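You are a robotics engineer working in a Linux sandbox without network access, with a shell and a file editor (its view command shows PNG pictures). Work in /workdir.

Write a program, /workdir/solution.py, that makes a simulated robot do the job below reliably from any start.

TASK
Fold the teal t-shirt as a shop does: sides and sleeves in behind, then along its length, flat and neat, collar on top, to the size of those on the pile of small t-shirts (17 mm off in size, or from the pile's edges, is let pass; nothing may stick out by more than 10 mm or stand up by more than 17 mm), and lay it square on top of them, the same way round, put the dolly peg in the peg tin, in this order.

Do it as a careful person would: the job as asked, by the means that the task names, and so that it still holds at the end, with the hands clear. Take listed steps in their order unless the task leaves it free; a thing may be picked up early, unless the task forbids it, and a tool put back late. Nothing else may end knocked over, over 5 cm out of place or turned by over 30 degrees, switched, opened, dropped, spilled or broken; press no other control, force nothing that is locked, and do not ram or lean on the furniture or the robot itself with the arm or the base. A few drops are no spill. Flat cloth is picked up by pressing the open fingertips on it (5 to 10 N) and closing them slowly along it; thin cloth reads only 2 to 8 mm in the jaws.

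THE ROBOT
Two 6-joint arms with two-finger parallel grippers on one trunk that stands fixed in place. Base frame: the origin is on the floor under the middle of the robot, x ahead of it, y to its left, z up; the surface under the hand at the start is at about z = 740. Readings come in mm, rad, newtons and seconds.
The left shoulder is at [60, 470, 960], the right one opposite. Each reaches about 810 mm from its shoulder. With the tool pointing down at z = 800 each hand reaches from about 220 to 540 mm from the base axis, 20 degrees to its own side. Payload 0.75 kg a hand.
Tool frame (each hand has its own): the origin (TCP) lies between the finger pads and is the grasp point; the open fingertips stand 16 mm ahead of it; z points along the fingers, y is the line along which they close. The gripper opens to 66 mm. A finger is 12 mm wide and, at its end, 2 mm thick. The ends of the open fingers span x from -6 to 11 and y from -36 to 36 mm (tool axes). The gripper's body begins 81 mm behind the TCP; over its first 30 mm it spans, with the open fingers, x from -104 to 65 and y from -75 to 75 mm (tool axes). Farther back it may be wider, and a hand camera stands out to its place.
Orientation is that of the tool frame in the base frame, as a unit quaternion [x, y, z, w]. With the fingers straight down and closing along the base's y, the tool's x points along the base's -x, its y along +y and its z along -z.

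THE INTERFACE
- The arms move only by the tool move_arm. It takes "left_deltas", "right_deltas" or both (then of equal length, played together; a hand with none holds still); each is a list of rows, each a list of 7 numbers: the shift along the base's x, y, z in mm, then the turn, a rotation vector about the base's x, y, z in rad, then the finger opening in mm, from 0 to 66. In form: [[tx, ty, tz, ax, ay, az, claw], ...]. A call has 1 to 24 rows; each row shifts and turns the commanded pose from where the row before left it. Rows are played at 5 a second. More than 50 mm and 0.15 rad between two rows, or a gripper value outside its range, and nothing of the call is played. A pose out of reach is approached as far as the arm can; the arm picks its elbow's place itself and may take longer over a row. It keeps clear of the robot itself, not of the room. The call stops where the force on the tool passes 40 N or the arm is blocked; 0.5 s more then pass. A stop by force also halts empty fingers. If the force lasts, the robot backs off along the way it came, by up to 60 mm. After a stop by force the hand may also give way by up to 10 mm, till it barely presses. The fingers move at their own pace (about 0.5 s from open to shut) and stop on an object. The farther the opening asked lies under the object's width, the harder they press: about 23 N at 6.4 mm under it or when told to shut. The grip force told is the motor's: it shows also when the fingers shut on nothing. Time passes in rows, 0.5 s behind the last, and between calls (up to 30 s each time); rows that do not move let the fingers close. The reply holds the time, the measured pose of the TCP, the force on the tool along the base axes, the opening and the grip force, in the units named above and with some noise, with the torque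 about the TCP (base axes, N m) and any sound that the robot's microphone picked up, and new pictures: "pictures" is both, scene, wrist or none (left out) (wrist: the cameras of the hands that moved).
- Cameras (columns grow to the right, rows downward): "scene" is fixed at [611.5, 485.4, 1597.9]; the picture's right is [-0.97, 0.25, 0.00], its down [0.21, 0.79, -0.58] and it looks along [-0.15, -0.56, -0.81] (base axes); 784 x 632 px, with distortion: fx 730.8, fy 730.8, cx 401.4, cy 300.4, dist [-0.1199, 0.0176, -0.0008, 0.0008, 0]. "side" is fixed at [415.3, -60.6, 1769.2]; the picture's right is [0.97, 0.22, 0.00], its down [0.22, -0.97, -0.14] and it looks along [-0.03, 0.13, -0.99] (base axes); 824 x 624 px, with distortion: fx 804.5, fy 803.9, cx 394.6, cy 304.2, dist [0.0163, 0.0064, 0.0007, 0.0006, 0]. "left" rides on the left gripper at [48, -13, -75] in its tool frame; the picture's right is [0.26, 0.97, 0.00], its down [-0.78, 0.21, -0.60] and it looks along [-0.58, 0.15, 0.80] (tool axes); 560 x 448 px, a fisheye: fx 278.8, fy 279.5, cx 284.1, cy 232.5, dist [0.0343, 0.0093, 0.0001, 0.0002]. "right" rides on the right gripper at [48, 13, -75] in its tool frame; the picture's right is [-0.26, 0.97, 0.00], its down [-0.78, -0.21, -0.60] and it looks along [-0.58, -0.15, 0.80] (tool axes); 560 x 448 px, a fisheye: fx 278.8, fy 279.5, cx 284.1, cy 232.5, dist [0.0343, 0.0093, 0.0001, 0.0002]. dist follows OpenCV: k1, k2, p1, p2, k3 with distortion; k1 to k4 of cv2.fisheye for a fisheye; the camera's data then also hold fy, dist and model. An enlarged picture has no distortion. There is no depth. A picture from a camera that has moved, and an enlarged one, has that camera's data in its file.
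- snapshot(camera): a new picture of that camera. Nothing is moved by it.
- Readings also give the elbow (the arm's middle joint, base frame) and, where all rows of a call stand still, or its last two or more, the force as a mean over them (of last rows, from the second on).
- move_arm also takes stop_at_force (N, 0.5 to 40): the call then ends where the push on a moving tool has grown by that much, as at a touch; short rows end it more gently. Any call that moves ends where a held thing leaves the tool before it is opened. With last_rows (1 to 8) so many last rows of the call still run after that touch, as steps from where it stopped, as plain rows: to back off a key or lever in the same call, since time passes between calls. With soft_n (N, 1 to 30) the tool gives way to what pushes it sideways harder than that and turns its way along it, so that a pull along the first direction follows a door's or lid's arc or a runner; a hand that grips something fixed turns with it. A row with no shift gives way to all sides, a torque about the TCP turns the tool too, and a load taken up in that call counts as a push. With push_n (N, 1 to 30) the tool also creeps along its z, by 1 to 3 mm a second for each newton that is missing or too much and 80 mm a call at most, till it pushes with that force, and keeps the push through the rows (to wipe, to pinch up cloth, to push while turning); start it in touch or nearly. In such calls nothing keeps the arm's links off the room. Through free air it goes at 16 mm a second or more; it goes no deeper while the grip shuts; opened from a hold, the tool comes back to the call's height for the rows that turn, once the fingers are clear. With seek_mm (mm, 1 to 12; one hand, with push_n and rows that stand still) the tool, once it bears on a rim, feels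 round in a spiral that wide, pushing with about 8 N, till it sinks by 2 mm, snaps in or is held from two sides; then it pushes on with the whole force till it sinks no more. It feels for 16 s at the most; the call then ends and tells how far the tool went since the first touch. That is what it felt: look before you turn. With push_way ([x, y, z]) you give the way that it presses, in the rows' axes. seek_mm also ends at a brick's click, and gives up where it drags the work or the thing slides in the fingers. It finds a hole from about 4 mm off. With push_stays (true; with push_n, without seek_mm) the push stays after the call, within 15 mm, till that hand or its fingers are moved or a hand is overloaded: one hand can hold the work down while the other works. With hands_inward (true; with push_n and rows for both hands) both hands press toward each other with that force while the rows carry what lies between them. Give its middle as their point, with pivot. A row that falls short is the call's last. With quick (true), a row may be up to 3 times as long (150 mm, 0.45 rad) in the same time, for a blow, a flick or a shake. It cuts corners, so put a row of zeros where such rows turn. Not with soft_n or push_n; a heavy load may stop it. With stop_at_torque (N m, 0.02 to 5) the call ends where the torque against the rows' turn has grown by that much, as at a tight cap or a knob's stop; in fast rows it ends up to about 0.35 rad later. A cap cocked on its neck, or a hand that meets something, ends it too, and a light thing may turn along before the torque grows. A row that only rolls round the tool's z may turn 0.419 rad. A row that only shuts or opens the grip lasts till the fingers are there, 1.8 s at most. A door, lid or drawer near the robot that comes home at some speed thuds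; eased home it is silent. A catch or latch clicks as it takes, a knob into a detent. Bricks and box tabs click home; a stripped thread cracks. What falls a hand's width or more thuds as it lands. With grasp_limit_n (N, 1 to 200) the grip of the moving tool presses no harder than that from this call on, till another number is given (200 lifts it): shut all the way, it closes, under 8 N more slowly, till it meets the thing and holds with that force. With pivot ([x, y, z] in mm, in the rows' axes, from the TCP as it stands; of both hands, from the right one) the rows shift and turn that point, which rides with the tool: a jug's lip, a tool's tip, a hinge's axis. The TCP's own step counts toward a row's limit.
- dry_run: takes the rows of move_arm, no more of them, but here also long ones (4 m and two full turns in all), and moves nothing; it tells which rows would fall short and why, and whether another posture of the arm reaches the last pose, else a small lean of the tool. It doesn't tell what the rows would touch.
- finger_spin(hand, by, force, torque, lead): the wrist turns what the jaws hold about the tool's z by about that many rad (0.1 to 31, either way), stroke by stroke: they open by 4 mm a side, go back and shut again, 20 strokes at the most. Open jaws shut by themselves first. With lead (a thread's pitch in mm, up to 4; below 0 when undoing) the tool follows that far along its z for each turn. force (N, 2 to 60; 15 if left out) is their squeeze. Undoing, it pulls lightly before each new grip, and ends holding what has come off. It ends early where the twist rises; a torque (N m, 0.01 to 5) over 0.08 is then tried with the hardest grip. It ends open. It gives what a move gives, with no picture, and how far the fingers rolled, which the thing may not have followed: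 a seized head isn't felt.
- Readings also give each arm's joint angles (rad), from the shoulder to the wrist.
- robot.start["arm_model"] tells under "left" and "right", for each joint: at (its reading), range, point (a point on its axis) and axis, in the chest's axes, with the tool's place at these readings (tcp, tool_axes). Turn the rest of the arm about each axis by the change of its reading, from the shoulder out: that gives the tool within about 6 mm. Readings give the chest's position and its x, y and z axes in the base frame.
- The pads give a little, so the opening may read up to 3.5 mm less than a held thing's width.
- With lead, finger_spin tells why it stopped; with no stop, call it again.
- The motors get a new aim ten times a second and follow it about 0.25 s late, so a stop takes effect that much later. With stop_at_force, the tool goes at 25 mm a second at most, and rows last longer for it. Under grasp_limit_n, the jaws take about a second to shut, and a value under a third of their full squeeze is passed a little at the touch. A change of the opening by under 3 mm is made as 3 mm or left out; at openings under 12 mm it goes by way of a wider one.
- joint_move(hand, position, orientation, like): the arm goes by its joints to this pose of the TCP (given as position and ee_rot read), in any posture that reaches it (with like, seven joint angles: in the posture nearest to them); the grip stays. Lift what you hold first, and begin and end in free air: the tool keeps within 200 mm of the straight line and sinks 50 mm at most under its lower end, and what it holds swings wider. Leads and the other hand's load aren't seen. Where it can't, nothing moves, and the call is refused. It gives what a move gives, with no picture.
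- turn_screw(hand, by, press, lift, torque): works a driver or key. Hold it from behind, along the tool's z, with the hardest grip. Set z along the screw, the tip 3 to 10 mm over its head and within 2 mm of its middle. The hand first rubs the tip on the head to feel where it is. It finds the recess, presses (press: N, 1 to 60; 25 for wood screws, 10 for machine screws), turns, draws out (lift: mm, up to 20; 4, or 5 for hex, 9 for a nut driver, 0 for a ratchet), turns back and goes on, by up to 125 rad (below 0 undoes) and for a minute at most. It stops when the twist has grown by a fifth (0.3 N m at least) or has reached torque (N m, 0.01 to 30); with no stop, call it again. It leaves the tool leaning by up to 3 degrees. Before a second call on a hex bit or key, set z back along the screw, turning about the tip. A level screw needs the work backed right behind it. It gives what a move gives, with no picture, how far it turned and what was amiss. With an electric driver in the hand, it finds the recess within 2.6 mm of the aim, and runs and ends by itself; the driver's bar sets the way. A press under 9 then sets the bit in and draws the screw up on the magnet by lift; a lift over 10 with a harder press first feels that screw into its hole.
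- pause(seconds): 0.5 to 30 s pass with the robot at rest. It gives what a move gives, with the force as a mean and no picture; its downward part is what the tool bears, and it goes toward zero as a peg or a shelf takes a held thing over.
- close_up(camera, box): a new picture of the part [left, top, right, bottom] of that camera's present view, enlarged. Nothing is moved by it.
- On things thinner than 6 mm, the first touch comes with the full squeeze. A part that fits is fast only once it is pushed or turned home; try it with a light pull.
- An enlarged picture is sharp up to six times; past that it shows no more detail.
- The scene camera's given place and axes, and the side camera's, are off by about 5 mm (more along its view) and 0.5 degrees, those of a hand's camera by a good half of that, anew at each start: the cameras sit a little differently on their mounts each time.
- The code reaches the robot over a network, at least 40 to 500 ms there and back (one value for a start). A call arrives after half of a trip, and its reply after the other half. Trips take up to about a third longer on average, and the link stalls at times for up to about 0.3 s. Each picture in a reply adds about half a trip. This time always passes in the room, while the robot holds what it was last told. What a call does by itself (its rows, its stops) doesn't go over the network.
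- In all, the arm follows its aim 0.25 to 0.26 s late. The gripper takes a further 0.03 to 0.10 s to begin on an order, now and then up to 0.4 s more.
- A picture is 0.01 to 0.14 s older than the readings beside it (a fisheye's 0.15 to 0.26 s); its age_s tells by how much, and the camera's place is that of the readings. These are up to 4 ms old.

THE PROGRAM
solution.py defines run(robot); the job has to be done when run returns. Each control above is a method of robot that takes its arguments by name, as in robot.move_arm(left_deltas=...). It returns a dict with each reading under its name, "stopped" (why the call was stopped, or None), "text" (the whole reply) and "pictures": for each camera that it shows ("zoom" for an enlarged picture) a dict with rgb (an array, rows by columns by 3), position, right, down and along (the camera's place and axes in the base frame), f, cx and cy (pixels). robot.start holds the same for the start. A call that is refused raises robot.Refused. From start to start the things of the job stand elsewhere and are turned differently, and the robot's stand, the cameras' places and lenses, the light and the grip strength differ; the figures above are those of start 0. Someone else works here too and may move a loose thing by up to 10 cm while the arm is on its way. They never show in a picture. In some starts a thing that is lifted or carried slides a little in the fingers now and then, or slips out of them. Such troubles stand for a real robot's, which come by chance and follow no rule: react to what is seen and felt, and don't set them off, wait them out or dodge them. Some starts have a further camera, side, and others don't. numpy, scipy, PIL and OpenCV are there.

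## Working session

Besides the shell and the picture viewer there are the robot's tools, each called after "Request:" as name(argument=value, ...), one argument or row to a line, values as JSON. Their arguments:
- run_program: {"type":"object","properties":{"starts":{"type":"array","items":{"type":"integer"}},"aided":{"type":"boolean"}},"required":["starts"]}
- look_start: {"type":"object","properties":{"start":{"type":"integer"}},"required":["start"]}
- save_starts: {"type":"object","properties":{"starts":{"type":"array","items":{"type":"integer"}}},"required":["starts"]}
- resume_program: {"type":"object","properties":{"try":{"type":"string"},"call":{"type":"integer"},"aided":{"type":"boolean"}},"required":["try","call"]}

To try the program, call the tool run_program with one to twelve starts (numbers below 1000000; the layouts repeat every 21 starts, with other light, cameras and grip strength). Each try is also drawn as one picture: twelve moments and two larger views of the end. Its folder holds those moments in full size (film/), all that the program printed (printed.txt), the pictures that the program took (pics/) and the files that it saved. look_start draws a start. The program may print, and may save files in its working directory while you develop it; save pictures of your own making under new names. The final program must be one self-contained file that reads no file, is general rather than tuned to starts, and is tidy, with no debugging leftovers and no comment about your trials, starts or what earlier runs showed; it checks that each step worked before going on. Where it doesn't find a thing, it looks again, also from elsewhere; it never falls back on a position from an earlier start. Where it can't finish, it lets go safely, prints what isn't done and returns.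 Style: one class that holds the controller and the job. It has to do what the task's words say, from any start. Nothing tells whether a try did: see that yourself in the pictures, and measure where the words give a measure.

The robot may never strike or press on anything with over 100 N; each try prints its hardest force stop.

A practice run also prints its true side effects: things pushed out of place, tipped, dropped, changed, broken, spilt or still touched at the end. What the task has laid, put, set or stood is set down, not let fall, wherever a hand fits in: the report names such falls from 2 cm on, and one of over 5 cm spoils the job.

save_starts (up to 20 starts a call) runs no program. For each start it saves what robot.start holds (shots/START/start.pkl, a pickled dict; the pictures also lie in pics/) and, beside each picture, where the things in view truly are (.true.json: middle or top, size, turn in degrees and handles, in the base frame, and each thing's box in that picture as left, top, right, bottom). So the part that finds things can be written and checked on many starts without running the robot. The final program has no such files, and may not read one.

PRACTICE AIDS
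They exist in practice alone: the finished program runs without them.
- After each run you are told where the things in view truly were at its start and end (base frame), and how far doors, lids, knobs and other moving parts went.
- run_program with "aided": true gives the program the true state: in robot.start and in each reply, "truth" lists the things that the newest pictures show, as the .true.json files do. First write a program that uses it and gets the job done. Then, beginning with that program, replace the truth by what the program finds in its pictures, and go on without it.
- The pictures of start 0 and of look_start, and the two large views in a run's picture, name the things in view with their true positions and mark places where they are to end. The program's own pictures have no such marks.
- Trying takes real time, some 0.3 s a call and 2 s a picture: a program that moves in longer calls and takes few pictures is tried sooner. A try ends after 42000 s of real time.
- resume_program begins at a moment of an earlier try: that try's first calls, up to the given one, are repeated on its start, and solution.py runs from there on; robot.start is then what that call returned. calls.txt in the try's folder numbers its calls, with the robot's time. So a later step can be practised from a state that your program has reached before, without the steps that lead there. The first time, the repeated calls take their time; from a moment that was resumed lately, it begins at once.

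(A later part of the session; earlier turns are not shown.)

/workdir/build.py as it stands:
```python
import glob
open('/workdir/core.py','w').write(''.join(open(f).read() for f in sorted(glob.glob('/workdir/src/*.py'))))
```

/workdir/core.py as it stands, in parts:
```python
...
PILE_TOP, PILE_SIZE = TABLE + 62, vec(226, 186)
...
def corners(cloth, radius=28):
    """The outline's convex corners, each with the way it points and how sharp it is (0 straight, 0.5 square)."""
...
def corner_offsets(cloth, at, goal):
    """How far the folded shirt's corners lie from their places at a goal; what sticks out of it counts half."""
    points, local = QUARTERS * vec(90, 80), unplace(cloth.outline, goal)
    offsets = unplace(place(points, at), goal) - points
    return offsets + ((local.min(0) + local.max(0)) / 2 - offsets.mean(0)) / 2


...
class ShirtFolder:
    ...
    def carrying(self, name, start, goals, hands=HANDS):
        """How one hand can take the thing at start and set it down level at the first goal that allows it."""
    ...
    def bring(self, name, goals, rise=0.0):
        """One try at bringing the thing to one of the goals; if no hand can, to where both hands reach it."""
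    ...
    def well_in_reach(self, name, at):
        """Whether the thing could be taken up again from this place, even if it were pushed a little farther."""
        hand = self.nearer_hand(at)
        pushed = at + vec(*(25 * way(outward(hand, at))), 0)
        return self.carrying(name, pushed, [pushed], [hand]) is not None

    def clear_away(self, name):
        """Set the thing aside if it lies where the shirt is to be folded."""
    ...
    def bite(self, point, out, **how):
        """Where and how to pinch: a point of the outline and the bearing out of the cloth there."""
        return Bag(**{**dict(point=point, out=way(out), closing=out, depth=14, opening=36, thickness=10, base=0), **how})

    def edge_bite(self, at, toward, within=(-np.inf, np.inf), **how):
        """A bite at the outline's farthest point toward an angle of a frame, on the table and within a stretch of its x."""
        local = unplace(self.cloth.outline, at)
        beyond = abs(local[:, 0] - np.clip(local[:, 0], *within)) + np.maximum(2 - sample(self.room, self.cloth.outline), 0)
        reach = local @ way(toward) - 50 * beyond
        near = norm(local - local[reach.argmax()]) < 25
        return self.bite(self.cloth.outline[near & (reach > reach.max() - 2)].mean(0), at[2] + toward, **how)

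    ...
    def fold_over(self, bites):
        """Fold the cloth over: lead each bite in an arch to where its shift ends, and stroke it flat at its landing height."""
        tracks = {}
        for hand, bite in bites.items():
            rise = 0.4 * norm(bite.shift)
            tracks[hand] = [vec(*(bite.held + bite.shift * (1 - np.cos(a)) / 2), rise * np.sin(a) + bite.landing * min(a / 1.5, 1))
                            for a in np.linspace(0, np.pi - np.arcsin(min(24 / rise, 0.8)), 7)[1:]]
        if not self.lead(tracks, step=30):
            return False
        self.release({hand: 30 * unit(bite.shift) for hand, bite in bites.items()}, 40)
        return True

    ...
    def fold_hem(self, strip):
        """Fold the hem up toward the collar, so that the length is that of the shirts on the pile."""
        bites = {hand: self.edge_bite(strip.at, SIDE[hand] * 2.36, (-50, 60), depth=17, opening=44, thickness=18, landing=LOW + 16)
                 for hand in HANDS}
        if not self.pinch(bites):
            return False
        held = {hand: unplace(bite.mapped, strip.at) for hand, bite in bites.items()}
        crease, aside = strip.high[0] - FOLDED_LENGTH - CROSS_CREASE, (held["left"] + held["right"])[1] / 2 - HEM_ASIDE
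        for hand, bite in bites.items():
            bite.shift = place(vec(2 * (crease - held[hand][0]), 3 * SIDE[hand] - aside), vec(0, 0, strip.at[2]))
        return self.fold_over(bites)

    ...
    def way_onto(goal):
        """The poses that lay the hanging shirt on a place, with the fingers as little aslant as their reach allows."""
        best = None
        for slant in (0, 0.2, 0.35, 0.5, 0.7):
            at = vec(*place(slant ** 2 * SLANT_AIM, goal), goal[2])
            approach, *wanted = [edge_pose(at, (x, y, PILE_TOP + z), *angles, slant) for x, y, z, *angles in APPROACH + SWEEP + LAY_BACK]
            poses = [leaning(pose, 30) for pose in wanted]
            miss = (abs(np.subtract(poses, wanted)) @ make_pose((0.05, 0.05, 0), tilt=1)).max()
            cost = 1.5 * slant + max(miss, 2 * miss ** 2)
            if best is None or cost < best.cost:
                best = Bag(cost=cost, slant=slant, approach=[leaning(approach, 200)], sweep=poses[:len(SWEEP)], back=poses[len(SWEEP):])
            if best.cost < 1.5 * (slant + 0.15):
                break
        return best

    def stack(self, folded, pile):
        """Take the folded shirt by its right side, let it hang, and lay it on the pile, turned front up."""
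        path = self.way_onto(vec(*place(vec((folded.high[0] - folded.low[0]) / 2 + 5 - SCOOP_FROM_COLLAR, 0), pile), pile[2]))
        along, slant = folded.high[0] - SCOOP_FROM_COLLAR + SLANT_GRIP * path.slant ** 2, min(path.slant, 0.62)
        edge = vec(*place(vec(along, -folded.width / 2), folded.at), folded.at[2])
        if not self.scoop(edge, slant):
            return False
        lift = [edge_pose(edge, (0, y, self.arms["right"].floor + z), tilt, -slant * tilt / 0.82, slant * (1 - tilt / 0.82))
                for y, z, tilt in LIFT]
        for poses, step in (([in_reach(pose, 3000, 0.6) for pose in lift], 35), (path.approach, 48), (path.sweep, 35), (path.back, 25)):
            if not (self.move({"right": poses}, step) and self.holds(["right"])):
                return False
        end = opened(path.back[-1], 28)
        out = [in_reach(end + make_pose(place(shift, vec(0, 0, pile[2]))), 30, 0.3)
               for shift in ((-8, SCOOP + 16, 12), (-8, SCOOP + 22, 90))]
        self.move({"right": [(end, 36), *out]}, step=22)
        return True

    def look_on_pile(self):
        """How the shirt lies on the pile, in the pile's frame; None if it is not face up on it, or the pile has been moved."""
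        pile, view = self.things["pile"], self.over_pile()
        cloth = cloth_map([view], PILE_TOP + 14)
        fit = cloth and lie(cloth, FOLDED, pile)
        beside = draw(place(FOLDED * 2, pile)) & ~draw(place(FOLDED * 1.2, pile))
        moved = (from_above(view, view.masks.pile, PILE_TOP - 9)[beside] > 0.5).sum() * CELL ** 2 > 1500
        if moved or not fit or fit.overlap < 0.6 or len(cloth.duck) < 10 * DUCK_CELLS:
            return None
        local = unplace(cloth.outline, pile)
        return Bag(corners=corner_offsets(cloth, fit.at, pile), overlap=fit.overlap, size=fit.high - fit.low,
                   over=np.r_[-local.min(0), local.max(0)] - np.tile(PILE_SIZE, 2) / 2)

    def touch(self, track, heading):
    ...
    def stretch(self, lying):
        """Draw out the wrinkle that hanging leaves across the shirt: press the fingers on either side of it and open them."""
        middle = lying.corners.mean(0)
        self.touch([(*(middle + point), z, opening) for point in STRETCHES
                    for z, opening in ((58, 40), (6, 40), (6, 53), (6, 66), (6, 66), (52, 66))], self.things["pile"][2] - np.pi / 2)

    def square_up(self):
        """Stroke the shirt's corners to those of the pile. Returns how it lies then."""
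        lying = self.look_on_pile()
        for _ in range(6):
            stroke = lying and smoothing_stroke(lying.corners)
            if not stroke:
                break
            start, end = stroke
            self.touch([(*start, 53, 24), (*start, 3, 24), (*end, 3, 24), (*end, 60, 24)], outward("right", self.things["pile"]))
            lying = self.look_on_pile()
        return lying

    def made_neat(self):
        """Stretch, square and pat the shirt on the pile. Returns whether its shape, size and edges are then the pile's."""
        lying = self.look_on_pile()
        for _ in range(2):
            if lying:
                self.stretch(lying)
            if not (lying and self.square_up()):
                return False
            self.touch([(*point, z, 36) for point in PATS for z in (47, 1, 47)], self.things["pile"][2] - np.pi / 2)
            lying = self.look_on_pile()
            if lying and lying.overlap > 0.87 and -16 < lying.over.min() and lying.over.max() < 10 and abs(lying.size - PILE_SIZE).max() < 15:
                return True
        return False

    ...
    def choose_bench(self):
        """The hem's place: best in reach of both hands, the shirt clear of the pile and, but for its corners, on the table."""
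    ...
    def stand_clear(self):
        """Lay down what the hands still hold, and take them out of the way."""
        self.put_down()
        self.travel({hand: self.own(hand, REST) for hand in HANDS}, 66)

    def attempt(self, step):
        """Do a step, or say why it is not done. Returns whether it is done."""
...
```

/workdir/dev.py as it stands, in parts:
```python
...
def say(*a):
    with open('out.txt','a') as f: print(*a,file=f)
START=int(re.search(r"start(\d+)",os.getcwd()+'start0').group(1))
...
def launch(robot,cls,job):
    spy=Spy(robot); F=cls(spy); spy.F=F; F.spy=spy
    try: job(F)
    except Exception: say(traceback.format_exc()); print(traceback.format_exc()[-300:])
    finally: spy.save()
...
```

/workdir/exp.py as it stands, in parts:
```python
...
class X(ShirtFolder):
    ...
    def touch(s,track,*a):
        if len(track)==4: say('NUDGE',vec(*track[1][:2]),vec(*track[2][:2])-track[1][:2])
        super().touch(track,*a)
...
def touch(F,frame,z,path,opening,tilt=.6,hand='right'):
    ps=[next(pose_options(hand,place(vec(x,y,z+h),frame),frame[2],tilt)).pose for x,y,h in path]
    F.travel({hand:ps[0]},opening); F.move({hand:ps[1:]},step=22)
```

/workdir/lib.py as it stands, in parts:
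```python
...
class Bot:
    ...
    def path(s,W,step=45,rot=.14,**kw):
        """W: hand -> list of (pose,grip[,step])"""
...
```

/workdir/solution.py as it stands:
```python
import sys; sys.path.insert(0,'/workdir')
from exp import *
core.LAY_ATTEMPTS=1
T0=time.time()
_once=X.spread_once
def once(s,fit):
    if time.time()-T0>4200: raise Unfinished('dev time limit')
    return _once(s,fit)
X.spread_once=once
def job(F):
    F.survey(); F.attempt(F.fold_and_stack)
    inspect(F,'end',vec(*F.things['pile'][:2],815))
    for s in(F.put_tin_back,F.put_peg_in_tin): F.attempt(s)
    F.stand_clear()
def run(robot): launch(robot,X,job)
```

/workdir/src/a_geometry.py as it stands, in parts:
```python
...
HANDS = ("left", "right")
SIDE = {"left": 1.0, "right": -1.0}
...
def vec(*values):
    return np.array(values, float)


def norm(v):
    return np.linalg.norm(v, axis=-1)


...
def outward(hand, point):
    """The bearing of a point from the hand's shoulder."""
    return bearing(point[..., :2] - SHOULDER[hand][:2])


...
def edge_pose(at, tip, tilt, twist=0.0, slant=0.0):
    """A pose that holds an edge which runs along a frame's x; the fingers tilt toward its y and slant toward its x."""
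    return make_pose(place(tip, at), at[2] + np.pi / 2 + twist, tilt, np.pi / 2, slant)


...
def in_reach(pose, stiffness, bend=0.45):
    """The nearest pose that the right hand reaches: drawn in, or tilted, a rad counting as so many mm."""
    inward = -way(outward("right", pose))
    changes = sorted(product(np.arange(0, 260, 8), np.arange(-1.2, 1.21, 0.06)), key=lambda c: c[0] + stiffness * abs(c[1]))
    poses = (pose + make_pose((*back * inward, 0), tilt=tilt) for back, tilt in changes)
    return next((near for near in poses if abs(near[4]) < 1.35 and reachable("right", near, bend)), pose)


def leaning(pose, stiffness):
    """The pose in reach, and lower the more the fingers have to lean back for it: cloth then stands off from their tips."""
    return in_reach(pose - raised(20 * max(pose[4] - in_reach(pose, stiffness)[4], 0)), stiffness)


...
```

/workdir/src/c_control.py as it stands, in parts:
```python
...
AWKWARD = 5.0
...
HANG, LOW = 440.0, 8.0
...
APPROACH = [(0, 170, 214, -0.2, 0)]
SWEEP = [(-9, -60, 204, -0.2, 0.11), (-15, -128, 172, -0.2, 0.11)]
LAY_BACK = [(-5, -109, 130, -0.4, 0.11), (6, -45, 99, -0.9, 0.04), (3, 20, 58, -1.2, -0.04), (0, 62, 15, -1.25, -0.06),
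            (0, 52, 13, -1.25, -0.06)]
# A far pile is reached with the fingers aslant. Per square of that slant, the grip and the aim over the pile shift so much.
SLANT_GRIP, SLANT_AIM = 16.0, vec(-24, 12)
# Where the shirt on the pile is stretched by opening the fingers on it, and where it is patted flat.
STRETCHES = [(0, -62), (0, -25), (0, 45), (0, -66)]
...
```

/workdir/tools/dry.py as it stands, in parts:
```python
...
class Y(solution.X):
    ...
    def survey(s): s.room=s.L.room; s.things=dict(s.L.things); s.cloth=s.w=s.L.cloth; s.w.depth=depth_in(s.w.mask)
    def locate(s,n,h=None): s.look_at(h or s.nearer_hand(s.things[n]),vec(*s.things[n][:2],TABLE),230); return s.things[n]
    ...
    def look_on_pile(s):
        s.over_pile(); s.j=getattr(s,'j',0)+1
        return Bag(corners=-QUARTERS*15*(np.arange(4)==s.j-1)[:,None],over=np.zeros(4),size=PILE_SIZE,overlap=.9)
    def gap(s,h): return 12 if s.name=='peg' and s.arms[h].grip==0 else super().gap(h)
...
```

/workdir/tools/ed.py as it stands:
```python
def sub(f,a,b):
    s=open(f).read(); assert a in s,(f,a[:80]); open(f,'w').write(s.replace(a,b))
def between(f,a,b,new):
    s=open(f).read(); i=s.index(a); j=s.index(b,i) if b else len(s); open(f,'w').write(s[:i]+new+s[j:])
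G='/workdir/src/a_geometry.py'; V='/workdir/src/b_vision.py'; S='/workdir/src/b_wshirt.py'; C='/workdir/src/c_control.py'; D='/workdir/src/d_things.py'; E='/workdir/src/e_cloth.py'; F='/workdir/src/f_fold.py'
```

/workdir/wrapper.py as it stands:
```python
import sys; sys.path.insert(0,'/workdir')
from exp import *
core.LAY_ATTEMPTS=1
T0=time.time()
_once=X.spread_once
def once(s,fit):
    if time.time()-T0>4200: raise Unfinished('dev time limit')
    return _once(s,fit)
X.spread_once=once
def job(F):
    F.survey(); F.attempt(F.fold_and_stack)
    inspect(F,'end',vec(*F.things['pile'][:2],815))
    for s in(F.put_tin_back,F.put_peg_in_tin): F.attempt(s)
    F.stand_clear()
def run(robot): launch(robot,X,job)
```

```bash
cd /workdir; python - <<'E'
import sys; sys.path.insert(0,'tools')
from ed import *
sub(D,'''        return self.carrying(name, pushed, [pushed], [hand]) is not None
''','''        grasp = self.carrying(name, pushed, [pushed], [hand])
        return grasp is not None and grasp.cost < AWKWARD
''')
sub(C,'vec(-24, 12)','vec(-18, 12)')
sub(F,'''            rise = 0.4 * norm(bite.shift)
            tracks[hand] = [vec(*(bite.held + bite.shift * (1 - np.cos(a)) / 2), rise * np.sin(a) + bite.landing * min(a / 1.5, 1))
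                            for a in np.linspace(0, np.pi - np.arcsin(min(24 / rise, 0.8)), 7)[1:]]
''','''            rise = 0.4 * norm(bite.shift)
            angles = np.linspace(0, np.pi - np.arcsin(min(24 / rise, 0.8)), 7)[1:, None]
            heights = rise * np.sin(angles) + bite.landing * np.minimum(angles / 1.5, 1)
            tracks[hand] = np.c_[bite.held + bite.shift * (1 - np.cos(angles)) / 2, heights]
''')
sub(F,'''        bites = {hand: self.edge_bite(strip.at, SIDE[hand] * 2.36, (-50, 60), depth=17, opening=44, thickness=18, landing=LOW + 16)
                 for hand in HANDS}
''','''        how = dict(depth=17, opening=44, thickness=18, landing=LOW + 16)
        bites = {hand: self.edge_bite(strip.at, SIDE[hand] * 2.36, (-50, 60), **how) for hand in HANDS}
''')
sub(F,'''            approach, *wanted = [edge_pose(at, (x, y, PILE_TOP + z), *angles, slant) for x, y, z, *angles in APPROACH + SWEEP + LAY_BACK]
''','''            approach, *wanted = [edge_pose(at, (x, y, PILE_TOP + z), *angles, slant)
                                 for x, y, z, *angles in APPROACH + SWEEP + LAY_BACK]
''')
sub(F,'''                best = Bag(cost=cost, slant=slant, approach=[leaning(approach, 200)], sweep=poses[:len(SWEEP)], back=poses[len(SWEEP):])
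''','''                best = Bag(cost=cost, slant=slant, approach=[leaning(approach, 200)],
                           sweep=poses[:len(SWEEP)], back=poses[len(SWEEP):])
''')
sub(F,'''        for poses, step in (([in_reach(pose, 3000, 0.6) for pose in lift], 35), (path.approach, 48), (path.sweep, 35), (path.back, 25)):
''','''        lift = [in_reach(pose, 3000, 0.6) for pose in lift]
        for poses, step in ((lift, 35), (path.approach, 48), (path.sweep, 35), (path.back, 25)):
''')
sub(F,'''            self.touch([(*start, 53, 24), (*start, 3, 24), (*end, 3, 24), (*end, 60, 24)], outward("right", self.things["pile"]))
''','''            track = [(*start, 53, 24), (*start, 3, 24), (*end, 3, 24), (*end, 60, 24)]
            self.touch(track, outward("right", self.things["pile"]))
''')
sub(F,'''        middle = lying.corners.mean(0)
        self.touch([(*(middle + point), z, opening) for point in STRETCHES
                    for z, opening in ((58, 40), (6, 40), (6, 53), (6, 66), (6, 66), (52, 66))], self.things["pile"][2] - np.pi / 2)
''','''        track = [(*(lying.corners.mean(0) + point), z, opening) for point in STRETCHES
                 for z, opening in ((58, 40), (6, 40), (6, 53), (6, 66), (6, 66), (52, 66))]
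        self.touch(track, self.things["pile"][2] - np.pi / 2)
''')
sub(F,'''            if lying and lying.overlap > 0.87 and -16 < lying.over.min() and lying.over.max() < 10 and abs(lying.size - PILE_SIZE).max() < 15:
''','''            if lying and lying.neat:
''')
sub(F,'''        return Bag(corners=corner_offsets(cloth, fit.at, pile), overlap=fit.overlap, size=fit.high - fit.low,
                   over=np.r_[-local.min(0), local.max(0)] - np.tile(PILE_SIZE, 2) / 2)
''','''        over = np.r_[-local.min(0), local.max(0)] - np.tile(PILE_SIZE, 2) / 2
        neat = fit.overlap > 0.87 and -16 < over.min() and over.max() < 10 and abs(fit.high - fit.low - PILE_SIZE).max() < 15
        return Bag(corners=corner_offsets(cloth, fit.at, pile), neat=neat)
''')
sub('tools/dry.py','over=np.zeros(4),size=PILE_SIZE,overlap=.9','neat=True')
E
python build.py; awk 'length>130{print FILENAME": "FNR": "length}' src/*.py; cat exp.py; sed -n 1,200p dev.py
```

```text
"""helpers for experiments"""
from dev import *
RUN=int((re.search(r"runs/(\d+)",os.getcwd()) or [0,0])[1])
_lie,_squared=core.lie,core.squared
_best=core.best_lie
def best_lie(c):
    f=_best(c); return lie(c,SHIRT,None,f)
core.best_lie=best_lie
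def lie(c,shape,at,f=None):
    if shape is SHIRT and f is None: return _lie(c,shape,at)
    f=f or _lie(c,shape,at); say('FIT',f.at[:2],round(np.degrees(f.at[2]),1),f'{f.overlap:.3f}',f.low,f.high,'size',f.high-f.low,*(('sleeve',sleeve_area(c,f.at)) if shape is SHIRT else ()))
    if shape is HALF_DONE or shape is STRIP:
        try: say('   SIDES',*[side_edge(c,f.at,s,30,380)(vec(30,380)) for s in((1,-1) if shape is STRIP else (1,))],'in old frame',*[side_edge(c,at,s,30,380)(vec(30,380)) for s in((1,-1) if shape is STRIP else (1,))])
        except Exception: pass
    return f
def squared(c,at,a,b):
    f=_squared(c,at,a,b); say('SQ',f.at[:2],round(np.degrees(f.at[2]),1),f.low,f.high,'size',f.high-f.low,f'width {f.width:.1f}'); return f
core.lie,core.squared=lie,squared
class X(ShirtFolder):
    def look_at_shirt(s,*a):
        c=super().look_at_shirt(*a); shirt(s,traceback.extract_stack()[-2].name); return c
    def look_on_pile(s):
        r=super().look_on_pile(); s.k=getattr(s,'k',0)+1
        say('LYING',*((r.corners.round().astype(int).tolist(),'over',r.over,'size',r.size,f'{r.overlap:.3f}') if r else ()))
        report(s,f'on{s.k}',vec(*s.things['pile'][:2],815),s.top); return r
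    def over_pile(s): s.top=super().over_pile(); return s.top
    def touch(s,track,*a):
        if len(track)==4: say('NUDGE',vec(*track[1][:2]),vec(*track[2][:2])-track[1][:2])
        super().touch(track,*a)
    def stack(s,f,pile):
        s.frame=f.at; report(s,'folded',vec(*f.at[:2],755)); s.k=0; s.stacking=0
        ok=super().stack(f,pile); s.stacking=None; say('STACK',ok,s.arms['right'].pose[3:]); return ok
    stacking=None
    def holds(s,hands):
        if s.stacking is not None:
            s.stacking+=1
            if s.stacking==2: zoom(s,'hang',s.tip('right')-vec(0,0,90),180)
            if s.stacking==4: zoom(s,'swept',vec(*s.things['pile'][:2],865),170)
        return super().holds(hands)
    def made_neat(s):
        ok=super().made_neat(); say('TIDY',ok); return ok
    def look_at_pile(s):
        p=super().look_at_pile(); say('PILE',p[:2],round(np.degrees(wrap(p[2])),1),slabs(s)); return p
    def lay(s,b,away):
        say('LAYBY',[c.point for c in b.values()],away); return super().lay(b,away)
    def drag(s,h,b,g):
        say('DRAG',h,b.point,g); return super().drag(h,b,g)
def slabs(F): return [(t['centre'][:2],round(wrap(t['yaw']+90,360))) for n in('orange','grey','yellow') for t in [F.spy.truth.get(f'folded {n} t-shirt')] if t]
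def relaunch(robot,cls,job,run,n):
    log=pickle.load(open('/workdir/runs/'+run+'/log.pkl','rb')); e=next(x for x in log[::-1] if x['n']<=n)
    spy=Spy(robot); spy.n=n; last=next(x for x in log[::-1] if x['n']<=n and 'left_position' in x)
    first=pickle.load(open(f"/workdir/shots/0/start.pkl",'rb'))
    cams=[c for c in ('scene','side') if any(c in x['pics'] for x in log)]
    spy.start={**first,**last,'left_joint angles':first['left_joint angles'],'right_joint angles':first['right_joint angles'],'pictures':dict.fromkeys(cams)}
    spy.log=[x for x in log if x['n']<=n]
    F=cls(spy); spy.F=F; F.spy=spy; F.errors=e['errors']; F.arms={h:Bag(**vars(a)) for h,a in e['arms'].items()}
    for a in F.arms.values(): a.pose=np.r_[a.pose,0][:7]
    F.things,F.homes=dict(e.get('things',{})),dict(e.get('homes',{}))
    F.room=pickle.load(open('/workdir/layouts.pkl','rb'))[int(run.split('start')[1])%21].room; F.choose_bench()
    try: job(F)
    except Exception: say(traceback.format_exc()); print(traceback.format_exc()[-300:])
    finally: spy.save()
def zoom(F,tag,point,size=170,cam='scene'):
    if getattr(F,'dry',0): return
    if not hasattr(F,'fixed'): F.fixed={}
    if cam not in F.fixed: F.fixed[cam]=F.view(cam)
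    v=F.fixed[cam]; u=project(v,vec(*point)); r=size*v.focal[0]/norm(vec(*point)-v.position)
    box=[max(0,u[0]-r),max(0,u[1]-r),min(v.rgb.shape[1],u[0]+r),min(v.rgb.shape[0],u[1]+r)]
    if box[2]-box[0]<r or box[3]-box[1]<r: return
    p=F.spy.r.close_up(camera=cam,box=[int(b) for b in box])['pictures']['zoom']['rgb']; F.spy.n+=1; cv2.imwrite(f'z{F.spy.n:03d}_{tag}.jpg',p[:,:,::-1])
def eye(F,tag,hand):
    p=F.spy.r.snapshot(camera=hand)['pictures'][hand]['rgb']; F.spy.n+=1; cv2.imwrite(f'z{F.spy.n:03d}_{tag}.jpg',p[:,:,::-1])
def mid(F,dz=0): return (F.tip('left')+F.tip('right'))/2+vec(0,0,dz)
def inspect(F,tag,point,hand='right',size=150):
    """enlarged views from above and from two sides"""
    if getattr(F,'dry',0): return
    point=vec(*point); o=outward(hand,point)
    for aside,tilt,d in((1.3,1.0,230),(-1.3,1.0,230)):
        for a,t in sorted(product(aside*np.linspace(1,0,6),tilt+np.linspace(-.3,.6,7)),key=lambda c:abs(c[0]-aside)+2*abs(c[1]-tilt)):
            p=make_pose(point+d*vec(*(-np.sin(t)*way(o+a)),np.cos(t)),o+a,t-.25)
            if reachable(hand,p,.5): break
        else: continue
        v=F.look_from({hand:p})[0]; u=project(v,point); r=size*v.focal[0]/norm(point-v.position)
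        box=np.clip([u[0]-r,u[1]-r,u[0]+r,u[1]+r],0,[560,448,560,448])
        im=F.spy.r.close_up(camera=hand,box=[int(b) for b in box])['pictures']['zoom']['rgb']; F.spy.n+=1; cv2.imwrite(f'z{F.spy.n:03d}_{tag}.jpg',im[::-1,::-1,::-1])
def camera_pose(hand,at,like):
    p=make_pose((0,0,0),*like); tcp,ax=tool_frame(p); p[:3]=at-(tcp+ax@vec(48,-13*SIDE[hand],-75)); return p
def above(F,point,hand='right'):
    o=outward(hand,point)
    for back,h,t,r in product((0,40,80,120,160),(380,340,300),(.2,.35,.5),(2.86,)):
        p=camera_pose(hand,point+vec(*(-back*way(o)),h),(o,t,r))
        if reachable(hand,p,.5): return F.look_from({hand:p})[0]
def peek(F,point,like,d,hand='right'):
    ax=tool_frame(make_pose((0,0,0),*like))[1]@vec(-.58,-.15,.8)
    for el in(.95,1.1,.8,1.25,.65):
        p=camera_pose(hand,point+d*vec(*(-np.cos(el)*unit(ax[:2])),np.sin(el)),like)
        if reachable(hand,p,.4): say('PEEK',F.spy.n); return F.look_from({hand:p})[0]
def report(F,tag,point,v=0):
    if v==0: v=above(F,point)
    if getattr(F,'dry',0) or v is None: return
    u=project(v,point); r=160*v.focal[0]/norm(point-v.position); box=np.clip([u[0]-r,u[1]-r,u[0]+r,u[1]+r],0,[560,448,560,448])
    pic=F.spy.close_up(camera='right',box=[int(b) for b in box])['pictures']['zoom']; z=F.view('right',pic)
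    t,o=F.spy.truth['teal t-shirt'],F.spy.truth['folded orange t-shirt']; T=vec(*o['centre'][:2],np.radians(o['yaw']+90)) if point[2]>790 else F.frame
    g=np.stack(np.meshgrid(np.arange(150,-150,-.6),np.arange(150,-150,-.6),indexing='ij'),-1)
    im=np.uint8(from_above(z,z.rgb,point[2],place(g,T)))[:,:,::-1].copy(); cv2.rectangle(im,(250-157,250-191),(250+157,250+191),(0,0,255),1)
    c=unplace(np.array(t['corners'])[:,:2],T); c=c[np.argsort(bearing(c))]; base=802 if point[2]>790 else 740
    for q in c: cv2.circle(im,np.int32(250-q[::-1]/.6).tolist(),4,(0,0,255),-1)
    cv2.imwrite(f'z{F.spy.n:03d}_{tag}.jpg',im)
    say('REPORT',tag,'com',unplace(t['centre'][:2],T).round(),'neck',unplace(t['neck'][:2],T).round(),c.round().astype(int).tolist(),'z',t['centre'][2]-base,t['top_z']-base,'slab',o['centre'][:2],o['yaw'])
    q=np.array(t['own_corners']); say('TIPS',np.c_[unplace(q[:,:2],T),q[:,2]-base].round().astype(int).tolist())
def touch(F,frame,z,path,opening,tilt=.6,hand='right'):
    ps=[next(pose_options(hand,place(vec(x,y,z+h),frame),frame[2],tilt)).pose for x,y,h in path]
    F.travel({hand:ps[0]},opening); F.move({hand:ps[1:]},step=22)
import sys,os,re,time,pickle,traceback; sys.path.insert(0,'/workdir')
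from core import *
import core
np.set_printoptions(precision=1,suppress=True,linewidth=200)
def say(*a):
    with open('out.txt','a') as f: print(*a,file=f)
START=int(re.search(r"start(\d+)",os.getcwd()+'start0').group(1))
class Spy:
    def __init__(s,robot):
        s.r=robot; s.start=robot.start; s.Refused=robot.Refused; s.log=[]; s.n=0; s.truth={}; s.F=None; s.note(robot.start,'start',{},0)
    def note(s,r,name,kw,dt):
        for t in r.get('truth',[]) or []: s.truth[t['name']]={**s.truth.get(t['name'],{}),**t}
        e={k:v for k,v in r.items() if k!='pictures'}; e['call']=(name,kw); e['n']=s.n; e['dt']=dt; e['pics']={}
        if s.F: e['errors']=s.F.errors; e['things']=s.F.things; e['homes']=s.F.homes; e['arms']={h:Bag(**vars(a)) for h,a in s.F.arms.items()}
        for c,p in r.get('pictures',{}).items():
            e['pics'][c]={k:v for k,v in p.items() if k!='rgb'}; e['pics'][c]['file']=f'p{s.n:03d}_{c}.jpg'
            cv2.imwrite(e['pics'][c]['file'],p['rgb'][:,:,::-1],[cv2.IMWRITE_JPEG_QUALITY,97,cv2.IMWRITE_JPEG_SAMPLING_FACTOR,cv2.IMWRITE_JPEG_SAMPLING_FACTOR_444])
        s.log.append(pickle.loads(pickle.dumps(e)))
    def save(s): pickle.dump(s.log,open('log.pkl','wb'))
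    def __getattr__(s,name):
        def call(**kw):
            t=time.time(); r=getattr(s.r,name)(**kw); s.n+=1; s.note(r,name,kw,time.time()-t)
            if name=='move_arm':
                F=s.F; F.reply=r; who=[f.name for f in traceback.extract_stack() if 'core' in f.filename or 'solution' in f.filename][-3:-1]
                o=f"#{s.n} {'/'.join(who)} t={r['time_s']} real={time.time()-t:.0f}"
                for h in HANDS:
                    if h+'_deltas' in kw: o+=f" {h[0]}:{F.tip(h).round()} t{F.arms[h].pose[4]:.1f} e={(F.tip(h)-F.arms[h].pose[:3]).round()} Fz={r[h+'_wrist_force'][2]:.0f} g={r[h+'_finger_gap']}"
                say(o)
                x=[l[:230] for l in r['text'].split('\n') if not l.startswith(('left_','right_','chest','time','left joints','right joints','stops so'))]
                if any(x): say('    !!',x)
            return r
        return call
def launch(robot,cls,job):
    spy=Spy(robot); F=cls(spy); spy.F=F; F.spy=spy
    try: job(F)
    except Exception: say(traceback.format_exc()); print(traceback.format_exc()[-300:])
    finally: spy.save()
def state(F): return {k:v for k,v in vars(F).items() if k not in('robot','spy','reply','cloth')}
def shirt(F,tag):
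    t=F.spy.truth.get('teal t-shirt',{})
    say('== ',tag,f"n={F.spy.n} area={F.cloth.area:.0f} hid={F.cloth.hidden:.2f} duck={len(F.cloth.duck)}",t.get('own_corners'),t.get('neck'),t.get('centre'),t.get('top_z'))
    num=0;den=1e-12
    for v in F.cloth.views:
        w=from_above(v,v.free,TABLE+4)*sharpness(v)**2*(6 if v.name=='side' else 1); num=num+w[...,None]*from_above(v,v.rgb/F.white[v.name]*220,TABLE+4); den=den+w
    c=Bag(**vars(F.cloth)); c.views=None; c.depth=None; c.top=np.uint8(np.clip(num/den[...,None],0,255)); c.tag=tag; c.truth=t; c.n=F.spy.n; c.bench=F.bench
    pickle.dump(c,open(f'm{F.spy.n:03d}.pkl','wb'))
```

```bash
cd /workdir; sed -i "s/(r.corners.round().astype(int).tolist(),'over',r.over,'size',r.size,f'{r.overlap:.3f}')/(r.corners.round().astype(int).tolist(),'neat',r.neat)/" exp.py
cp wrapper.py solution.py; PYTHONPATH=$PYTHONPATH:/workdir:/workdir/tools python tools/dry.py 13 0 4 6 2>&1 | grep -v JOINT
cat > wrap_peg.py <<'E'
import sys; sys.path.insert(0,'/workdir')
from exp import *
class P(X):
    def carry(s,n,g,rise=0.0):
        say('CARRY',n,g.hand,'tip',g.tip,'tilt',g.tilt,'roll',g.roll,'cost',round(getattr(g,'cost',-1),2),'goal',g.goal)
        ok=super().carry(n,g,rise); say('CARRIED',ok); return ok
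def force(F,goal):
    at=F.locate('peg')
    for half in (0,np.pi):
        g=F.carrying('peg',goal,[at+vec(0,0,half+k) for k in (0,-.1,.1)])
        if g: break
    if g is None:
        mids=[vec(350,60,a) for a in np.arange(24)*np.pi/12]
        g=F.carrying('peg',goal,mids); F.bring('peg',[g.goal,g.goal+vec(0,0,np.pi)]); at=F.locate('peg',g.hand)
        g=F.carrying('peg',goal,[at+vec(0,0,h+k) for k in (0,-.1,.1,-.2,.2) for h in (0,np.pi)])
    g.take,g.put,g.goal=g.put,g.take,goal
    F.carry('peg',g)
def job(F):
    F.survey(); F.choose_bench()
    if START==496:
        for n in('tin','peg'): F.clear_away(n)
    elif START==5:
        F.clear_away('tin'); h=F.homes['tin']; F.bring('peg',[vec(h[0]-20,h[1],a) for a in np.arange(12)*np.pi/6])
    else:
        force(F,{15:vec(212,120,1.57),7:vec(245,190,1.75),16:vec(235,-60,1.5)}[START])
    for s in(F.put_tin_back,F.put_peg_in_tin): F.attempt(s)
    F.stand_clear()
def run(robot): launch(robot,P,job)
E
cp wrap_peg.py solution.py
```

```text
13 21s drag@59 lay@82 lay@113 side@142 side@158 hem@194 slide@209 stack slant 0.7 [-0.5 -0.7 -0.6 -0.9 -1.2 -1.2 -1.2] -1.25@247 end 413
0 16s lay@51 lay@83 side@104 side@120 hem@154 slide@169 stack slant 0.0 [-0.2 -0.2 -0.4 -0.9 -1.2 -1.2 -1.2] -1.25@208 end 362
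4 17s lay@64 lay@95 side@117 side@132 hem@157 slide@173 stack slant 0.0 [-0.2 -0.2 -0.4 -0.9 -1.2 -1.2 -1.2] -1.25@214 end 376
6 15s lay@49 lay@81 side@102 side@118 hem@142 slide@158 stack slant 0.2 [-0.2 -0.2 -0.4 -0.9 -1.2 -1.1 -1.1] -1.01@199 end 357
```

Request:
run_program(
  starts=[496,5,15,7,16],
  aided=true,
)

```text
start 496: the program ran to its end; ended at 197 s after 86 calls; force stops 0; side effects: none; picture: runs/056_start496/film.png
truly, at the start (base frame, mm): teal t-shirt middle [513.0, 48.0, 766.0], its own corners (two of the hem, then the upper outer ends) [[530.0, 58.0, 741.0], [464.0, 67.0, 741.0], [422.0, 72.0, 745.0], [612.0, 54.0, 741.0]], the middle of its top edge [423.0, 119.0, 741.0], 24% lying open; dolly peg middle [243.0, 97.0, 747.0], turned -139.0 degrees; peg tin top [290.0, 256.0, 744.0], turned -64.0 degrees; peg tin middle [290.0, 256.0, 765.0], turned -64.0 degrees
truly, at the end (base frame, mm): teal t-shirt middle [513.0, 48.0, 766.0], its own corners (two of the hem, then the upper outer ends) [[530.0, 58.0, 741.0], [464.0, 67.0, 741.0], [422.0, 72.0, 745.0], [612.0, 54.0, 741.0]], the middle of its top edge [423.0, 119.0, 741.0], 24% lying open; dolly peg middle [289.0, 263.0, 751.0], turned 116.0 degrees; peg tin top [291.0, 261.0, 744.0], turned -64.0 degrees; peg tin middle [291.0, 261.0, 765.0], turned -64.0 degrees

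start 5: the program ran to its end; ended at 242 s after 128 calls; force stops 0; side effects: none; picture: runs/056_start5/film.png
truly, at the start (base frame, mm): teal t-shirt middle [335.0, -171.0, 766.0], its own corners (two of the hem, then the upper outer ends) [[350.0, -182.0, 741.0], [334.0, -117.0, 741.0], [324.0, -76.0, 745.0], [377.0, -260.0, 741.0]], the middle of its top edge [368.0, -60.0, 741.0], 24% lying open; dolly peg middle [325.0, 33.0, 747.0], turned 161.0 degrees; peg tin top [470.0, 115.0, 744.0], turned -88.0 degrees; peg tin middle [470.0, 115.0, 765.0], turned -88.0 degrees
truly, at the end (base frame, mm): teal t-shirt middle [335.0, -171.0, 766.0], its own corners (two of the hem, then the upper outer ends) [[350.0, -182.0, 741.0], [334.0, -117.0, 741.0], [324.0, -76.0, 745.0], [377.0, -260.0, 741.0]], the middle of its top edge [368.0, -60.0, 741.0], 24% lying open; dolly peg middle [448.0, 117.0, 747.0], turned 88.0 degrees; peg tin top [467.0, 113.0, 759.0], turned -95.0 degrees; folded orange t-shirt middle [518.0, -666.0, 792.0], turned -69.0 degrees; folded grey t-shirt middle [529.0, -667.0, 771.0], turned -68.0 degrees; folded yellow t-shirt middle [521.0, -662.0, 750.0], turned -70.0 degrees
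Not done (put peg in tin): the peg cannot be found

start 15: the program ran to its end; ended at 241 s after 105 calls; force stops 0; side effects: dolly peg on the floor; dolly peg was dropped, not set down; picture: runs/056_start15/film.png
truly, at the start (base frame, mm): teal t-shirt middle [408.0, -176.0, 766.0], its own corners (two of the hem, then the upper outer ends) [[425.0, -183.0, 741.0], [396.0, -124.0, 741.0], [376.0, -86.0, 745.0], [469.0, -254.0, 741.0]], the middle of its top edge [416.0, -61.0, 741.0], 24% lying open; dolly peg middle [274.0, 101.0, 747.0], turned 9.0 degrees; peg tin top [558.0, 151.0, 744.0], turned -59.0 degrees; peg tin middle [558.0, 151.0, 765.0], turned -59.0 degrees
truly, at the end (base frame, mm): teal t-shirt middle [408.0, -176.0, 766.0], its own corners (two of the hem, then the upper outer ends) [[425.0, -183.0, 741.0], [396.0, -124.0, 741.0], [376.0, -86.0, 745.0], [469.0, -254.0, 741.0]], the middle of its top edge [416.0, -61.0, 741.0], 24% lying open; dolly peg middle [416.0, 64.0, 7.0], turned -25.0 degrees; peg tin top [558.0, 151.0, 744.0], turned -59.0 degrees; folded orange t-shirt middle [459.0, -587.0, 792.0], turned -73.0 degrees; folded grey t-shirt middle [470.0, -586.0, 771.0], turned -72.0 degrees; folded yellow t-shirt middle [463.0, -580.0, 750.0], turned -74.0 degrees
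Not done (put peg in tin): the peg cannot be found

start 7: the program ran to its end; ended at 227 s after 108 calls; force stops 0; side effects: dolly peg on the floor; dolly peg was dropped, not set down; dolly peg was let fall 72 cm into its place; picture: runs/056_start7/film.png
truly, at the start (base frame, mm): teal t-shirt middle [522.0, -88.0, 766.0], its own corners (two of the hem, then the upper outer ends) [[540.0, -90.0, 741.0], [495.0, -42.0, 741.0], [465.0, -12.0, 745.0], [602.0, -145.0, 741.0]], the middle of its top edge [496.0, 24.0, 741.0], 24% lying open; dolly peg middle [338.0, 143.0, 747.0], turned 146.0 degrees; peg tin top [586.0, 206.0, 744.0], turned -104.0 degrees; peg tin middle [586.0, 206.0, 765.0], turned -104.0 degrees
truly, at the end (base frame, mm): teal t-shirt middle [522.0, -88.0, 766.0], its own corners (two of the hem, then the upper outer ends) [[540.0, -90.0, 741.0], [495.0, -42.0, 741.0], [465.0, -12.0, 745.0], [602.0, -145.0, 741.0]], the middle of its top edge [496.0, 24.0, 741.0], 24% lying open; dolly peg middle [263.0, 202.0, 7.0], turned 15.0 degrees; peg tin top [586.0, 206.0, 744.0], turned -104.0 degrees; folded orange t-shirt middle [509.0, -618.0, 792.0], turned -68.0 degrees; folded grey t-shirt middle [520.0, -620.0, 771.0], turned -67.0 degrees; folded yellow t-shirt middle [512.0, -615.0, 750.0], turned -69.0 degrees
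Not done (put peg in tin): the peg cannot be found

start 16: the program ran to its end; ended at 104 s after 50 calls; force stops 0; side effects: none; picture: runs/056_start16/film.png
truly, at the start (base frame, mm): teal t-shirt middle [486.0, -258.0, 766.0], its own corners (two of the hem, then the upper outer ends) [[501.0, -269.0, 741.0], [486.0, -204.0, 741.0], [477.0, -163.0, 745.0], [525.0, -349.0, 741.0]], the middle of its top edge [522.0, -149.0, 741.0], 24% lying open; dolly peg middle [326.0, -75.0, 747.0], turned 19.0 degrees; peg tin top [547.0, 18.0, 744.0], turned -79.0 degrees; peg tin middle [547.0, 18.0, 765.0], turned -79.0 degrees
truly, at the end (base frame, mm): teal t-shirt middle [486.0, -258.0, 766.0], its own corners (two of the hem, then the upper outer ends) [[501.0, -269.0, 741.0], [486.0, -204.0, 741.0], [477.0, -163.0, 745.0], [525.0, -349.0, 741.0]], the middle of its top edge [522.0, -149.0, 741.0], 24% lying open; dolly peg middle [548.0, 19.0, 751.0], turned 122.0 degrees; peg tin top [547.0, 10.0, 744.0], turned -75.0 degrees; folded orange t-shirt middle [432.0, -750.0, 792.0], turned -72.0 degrees
```

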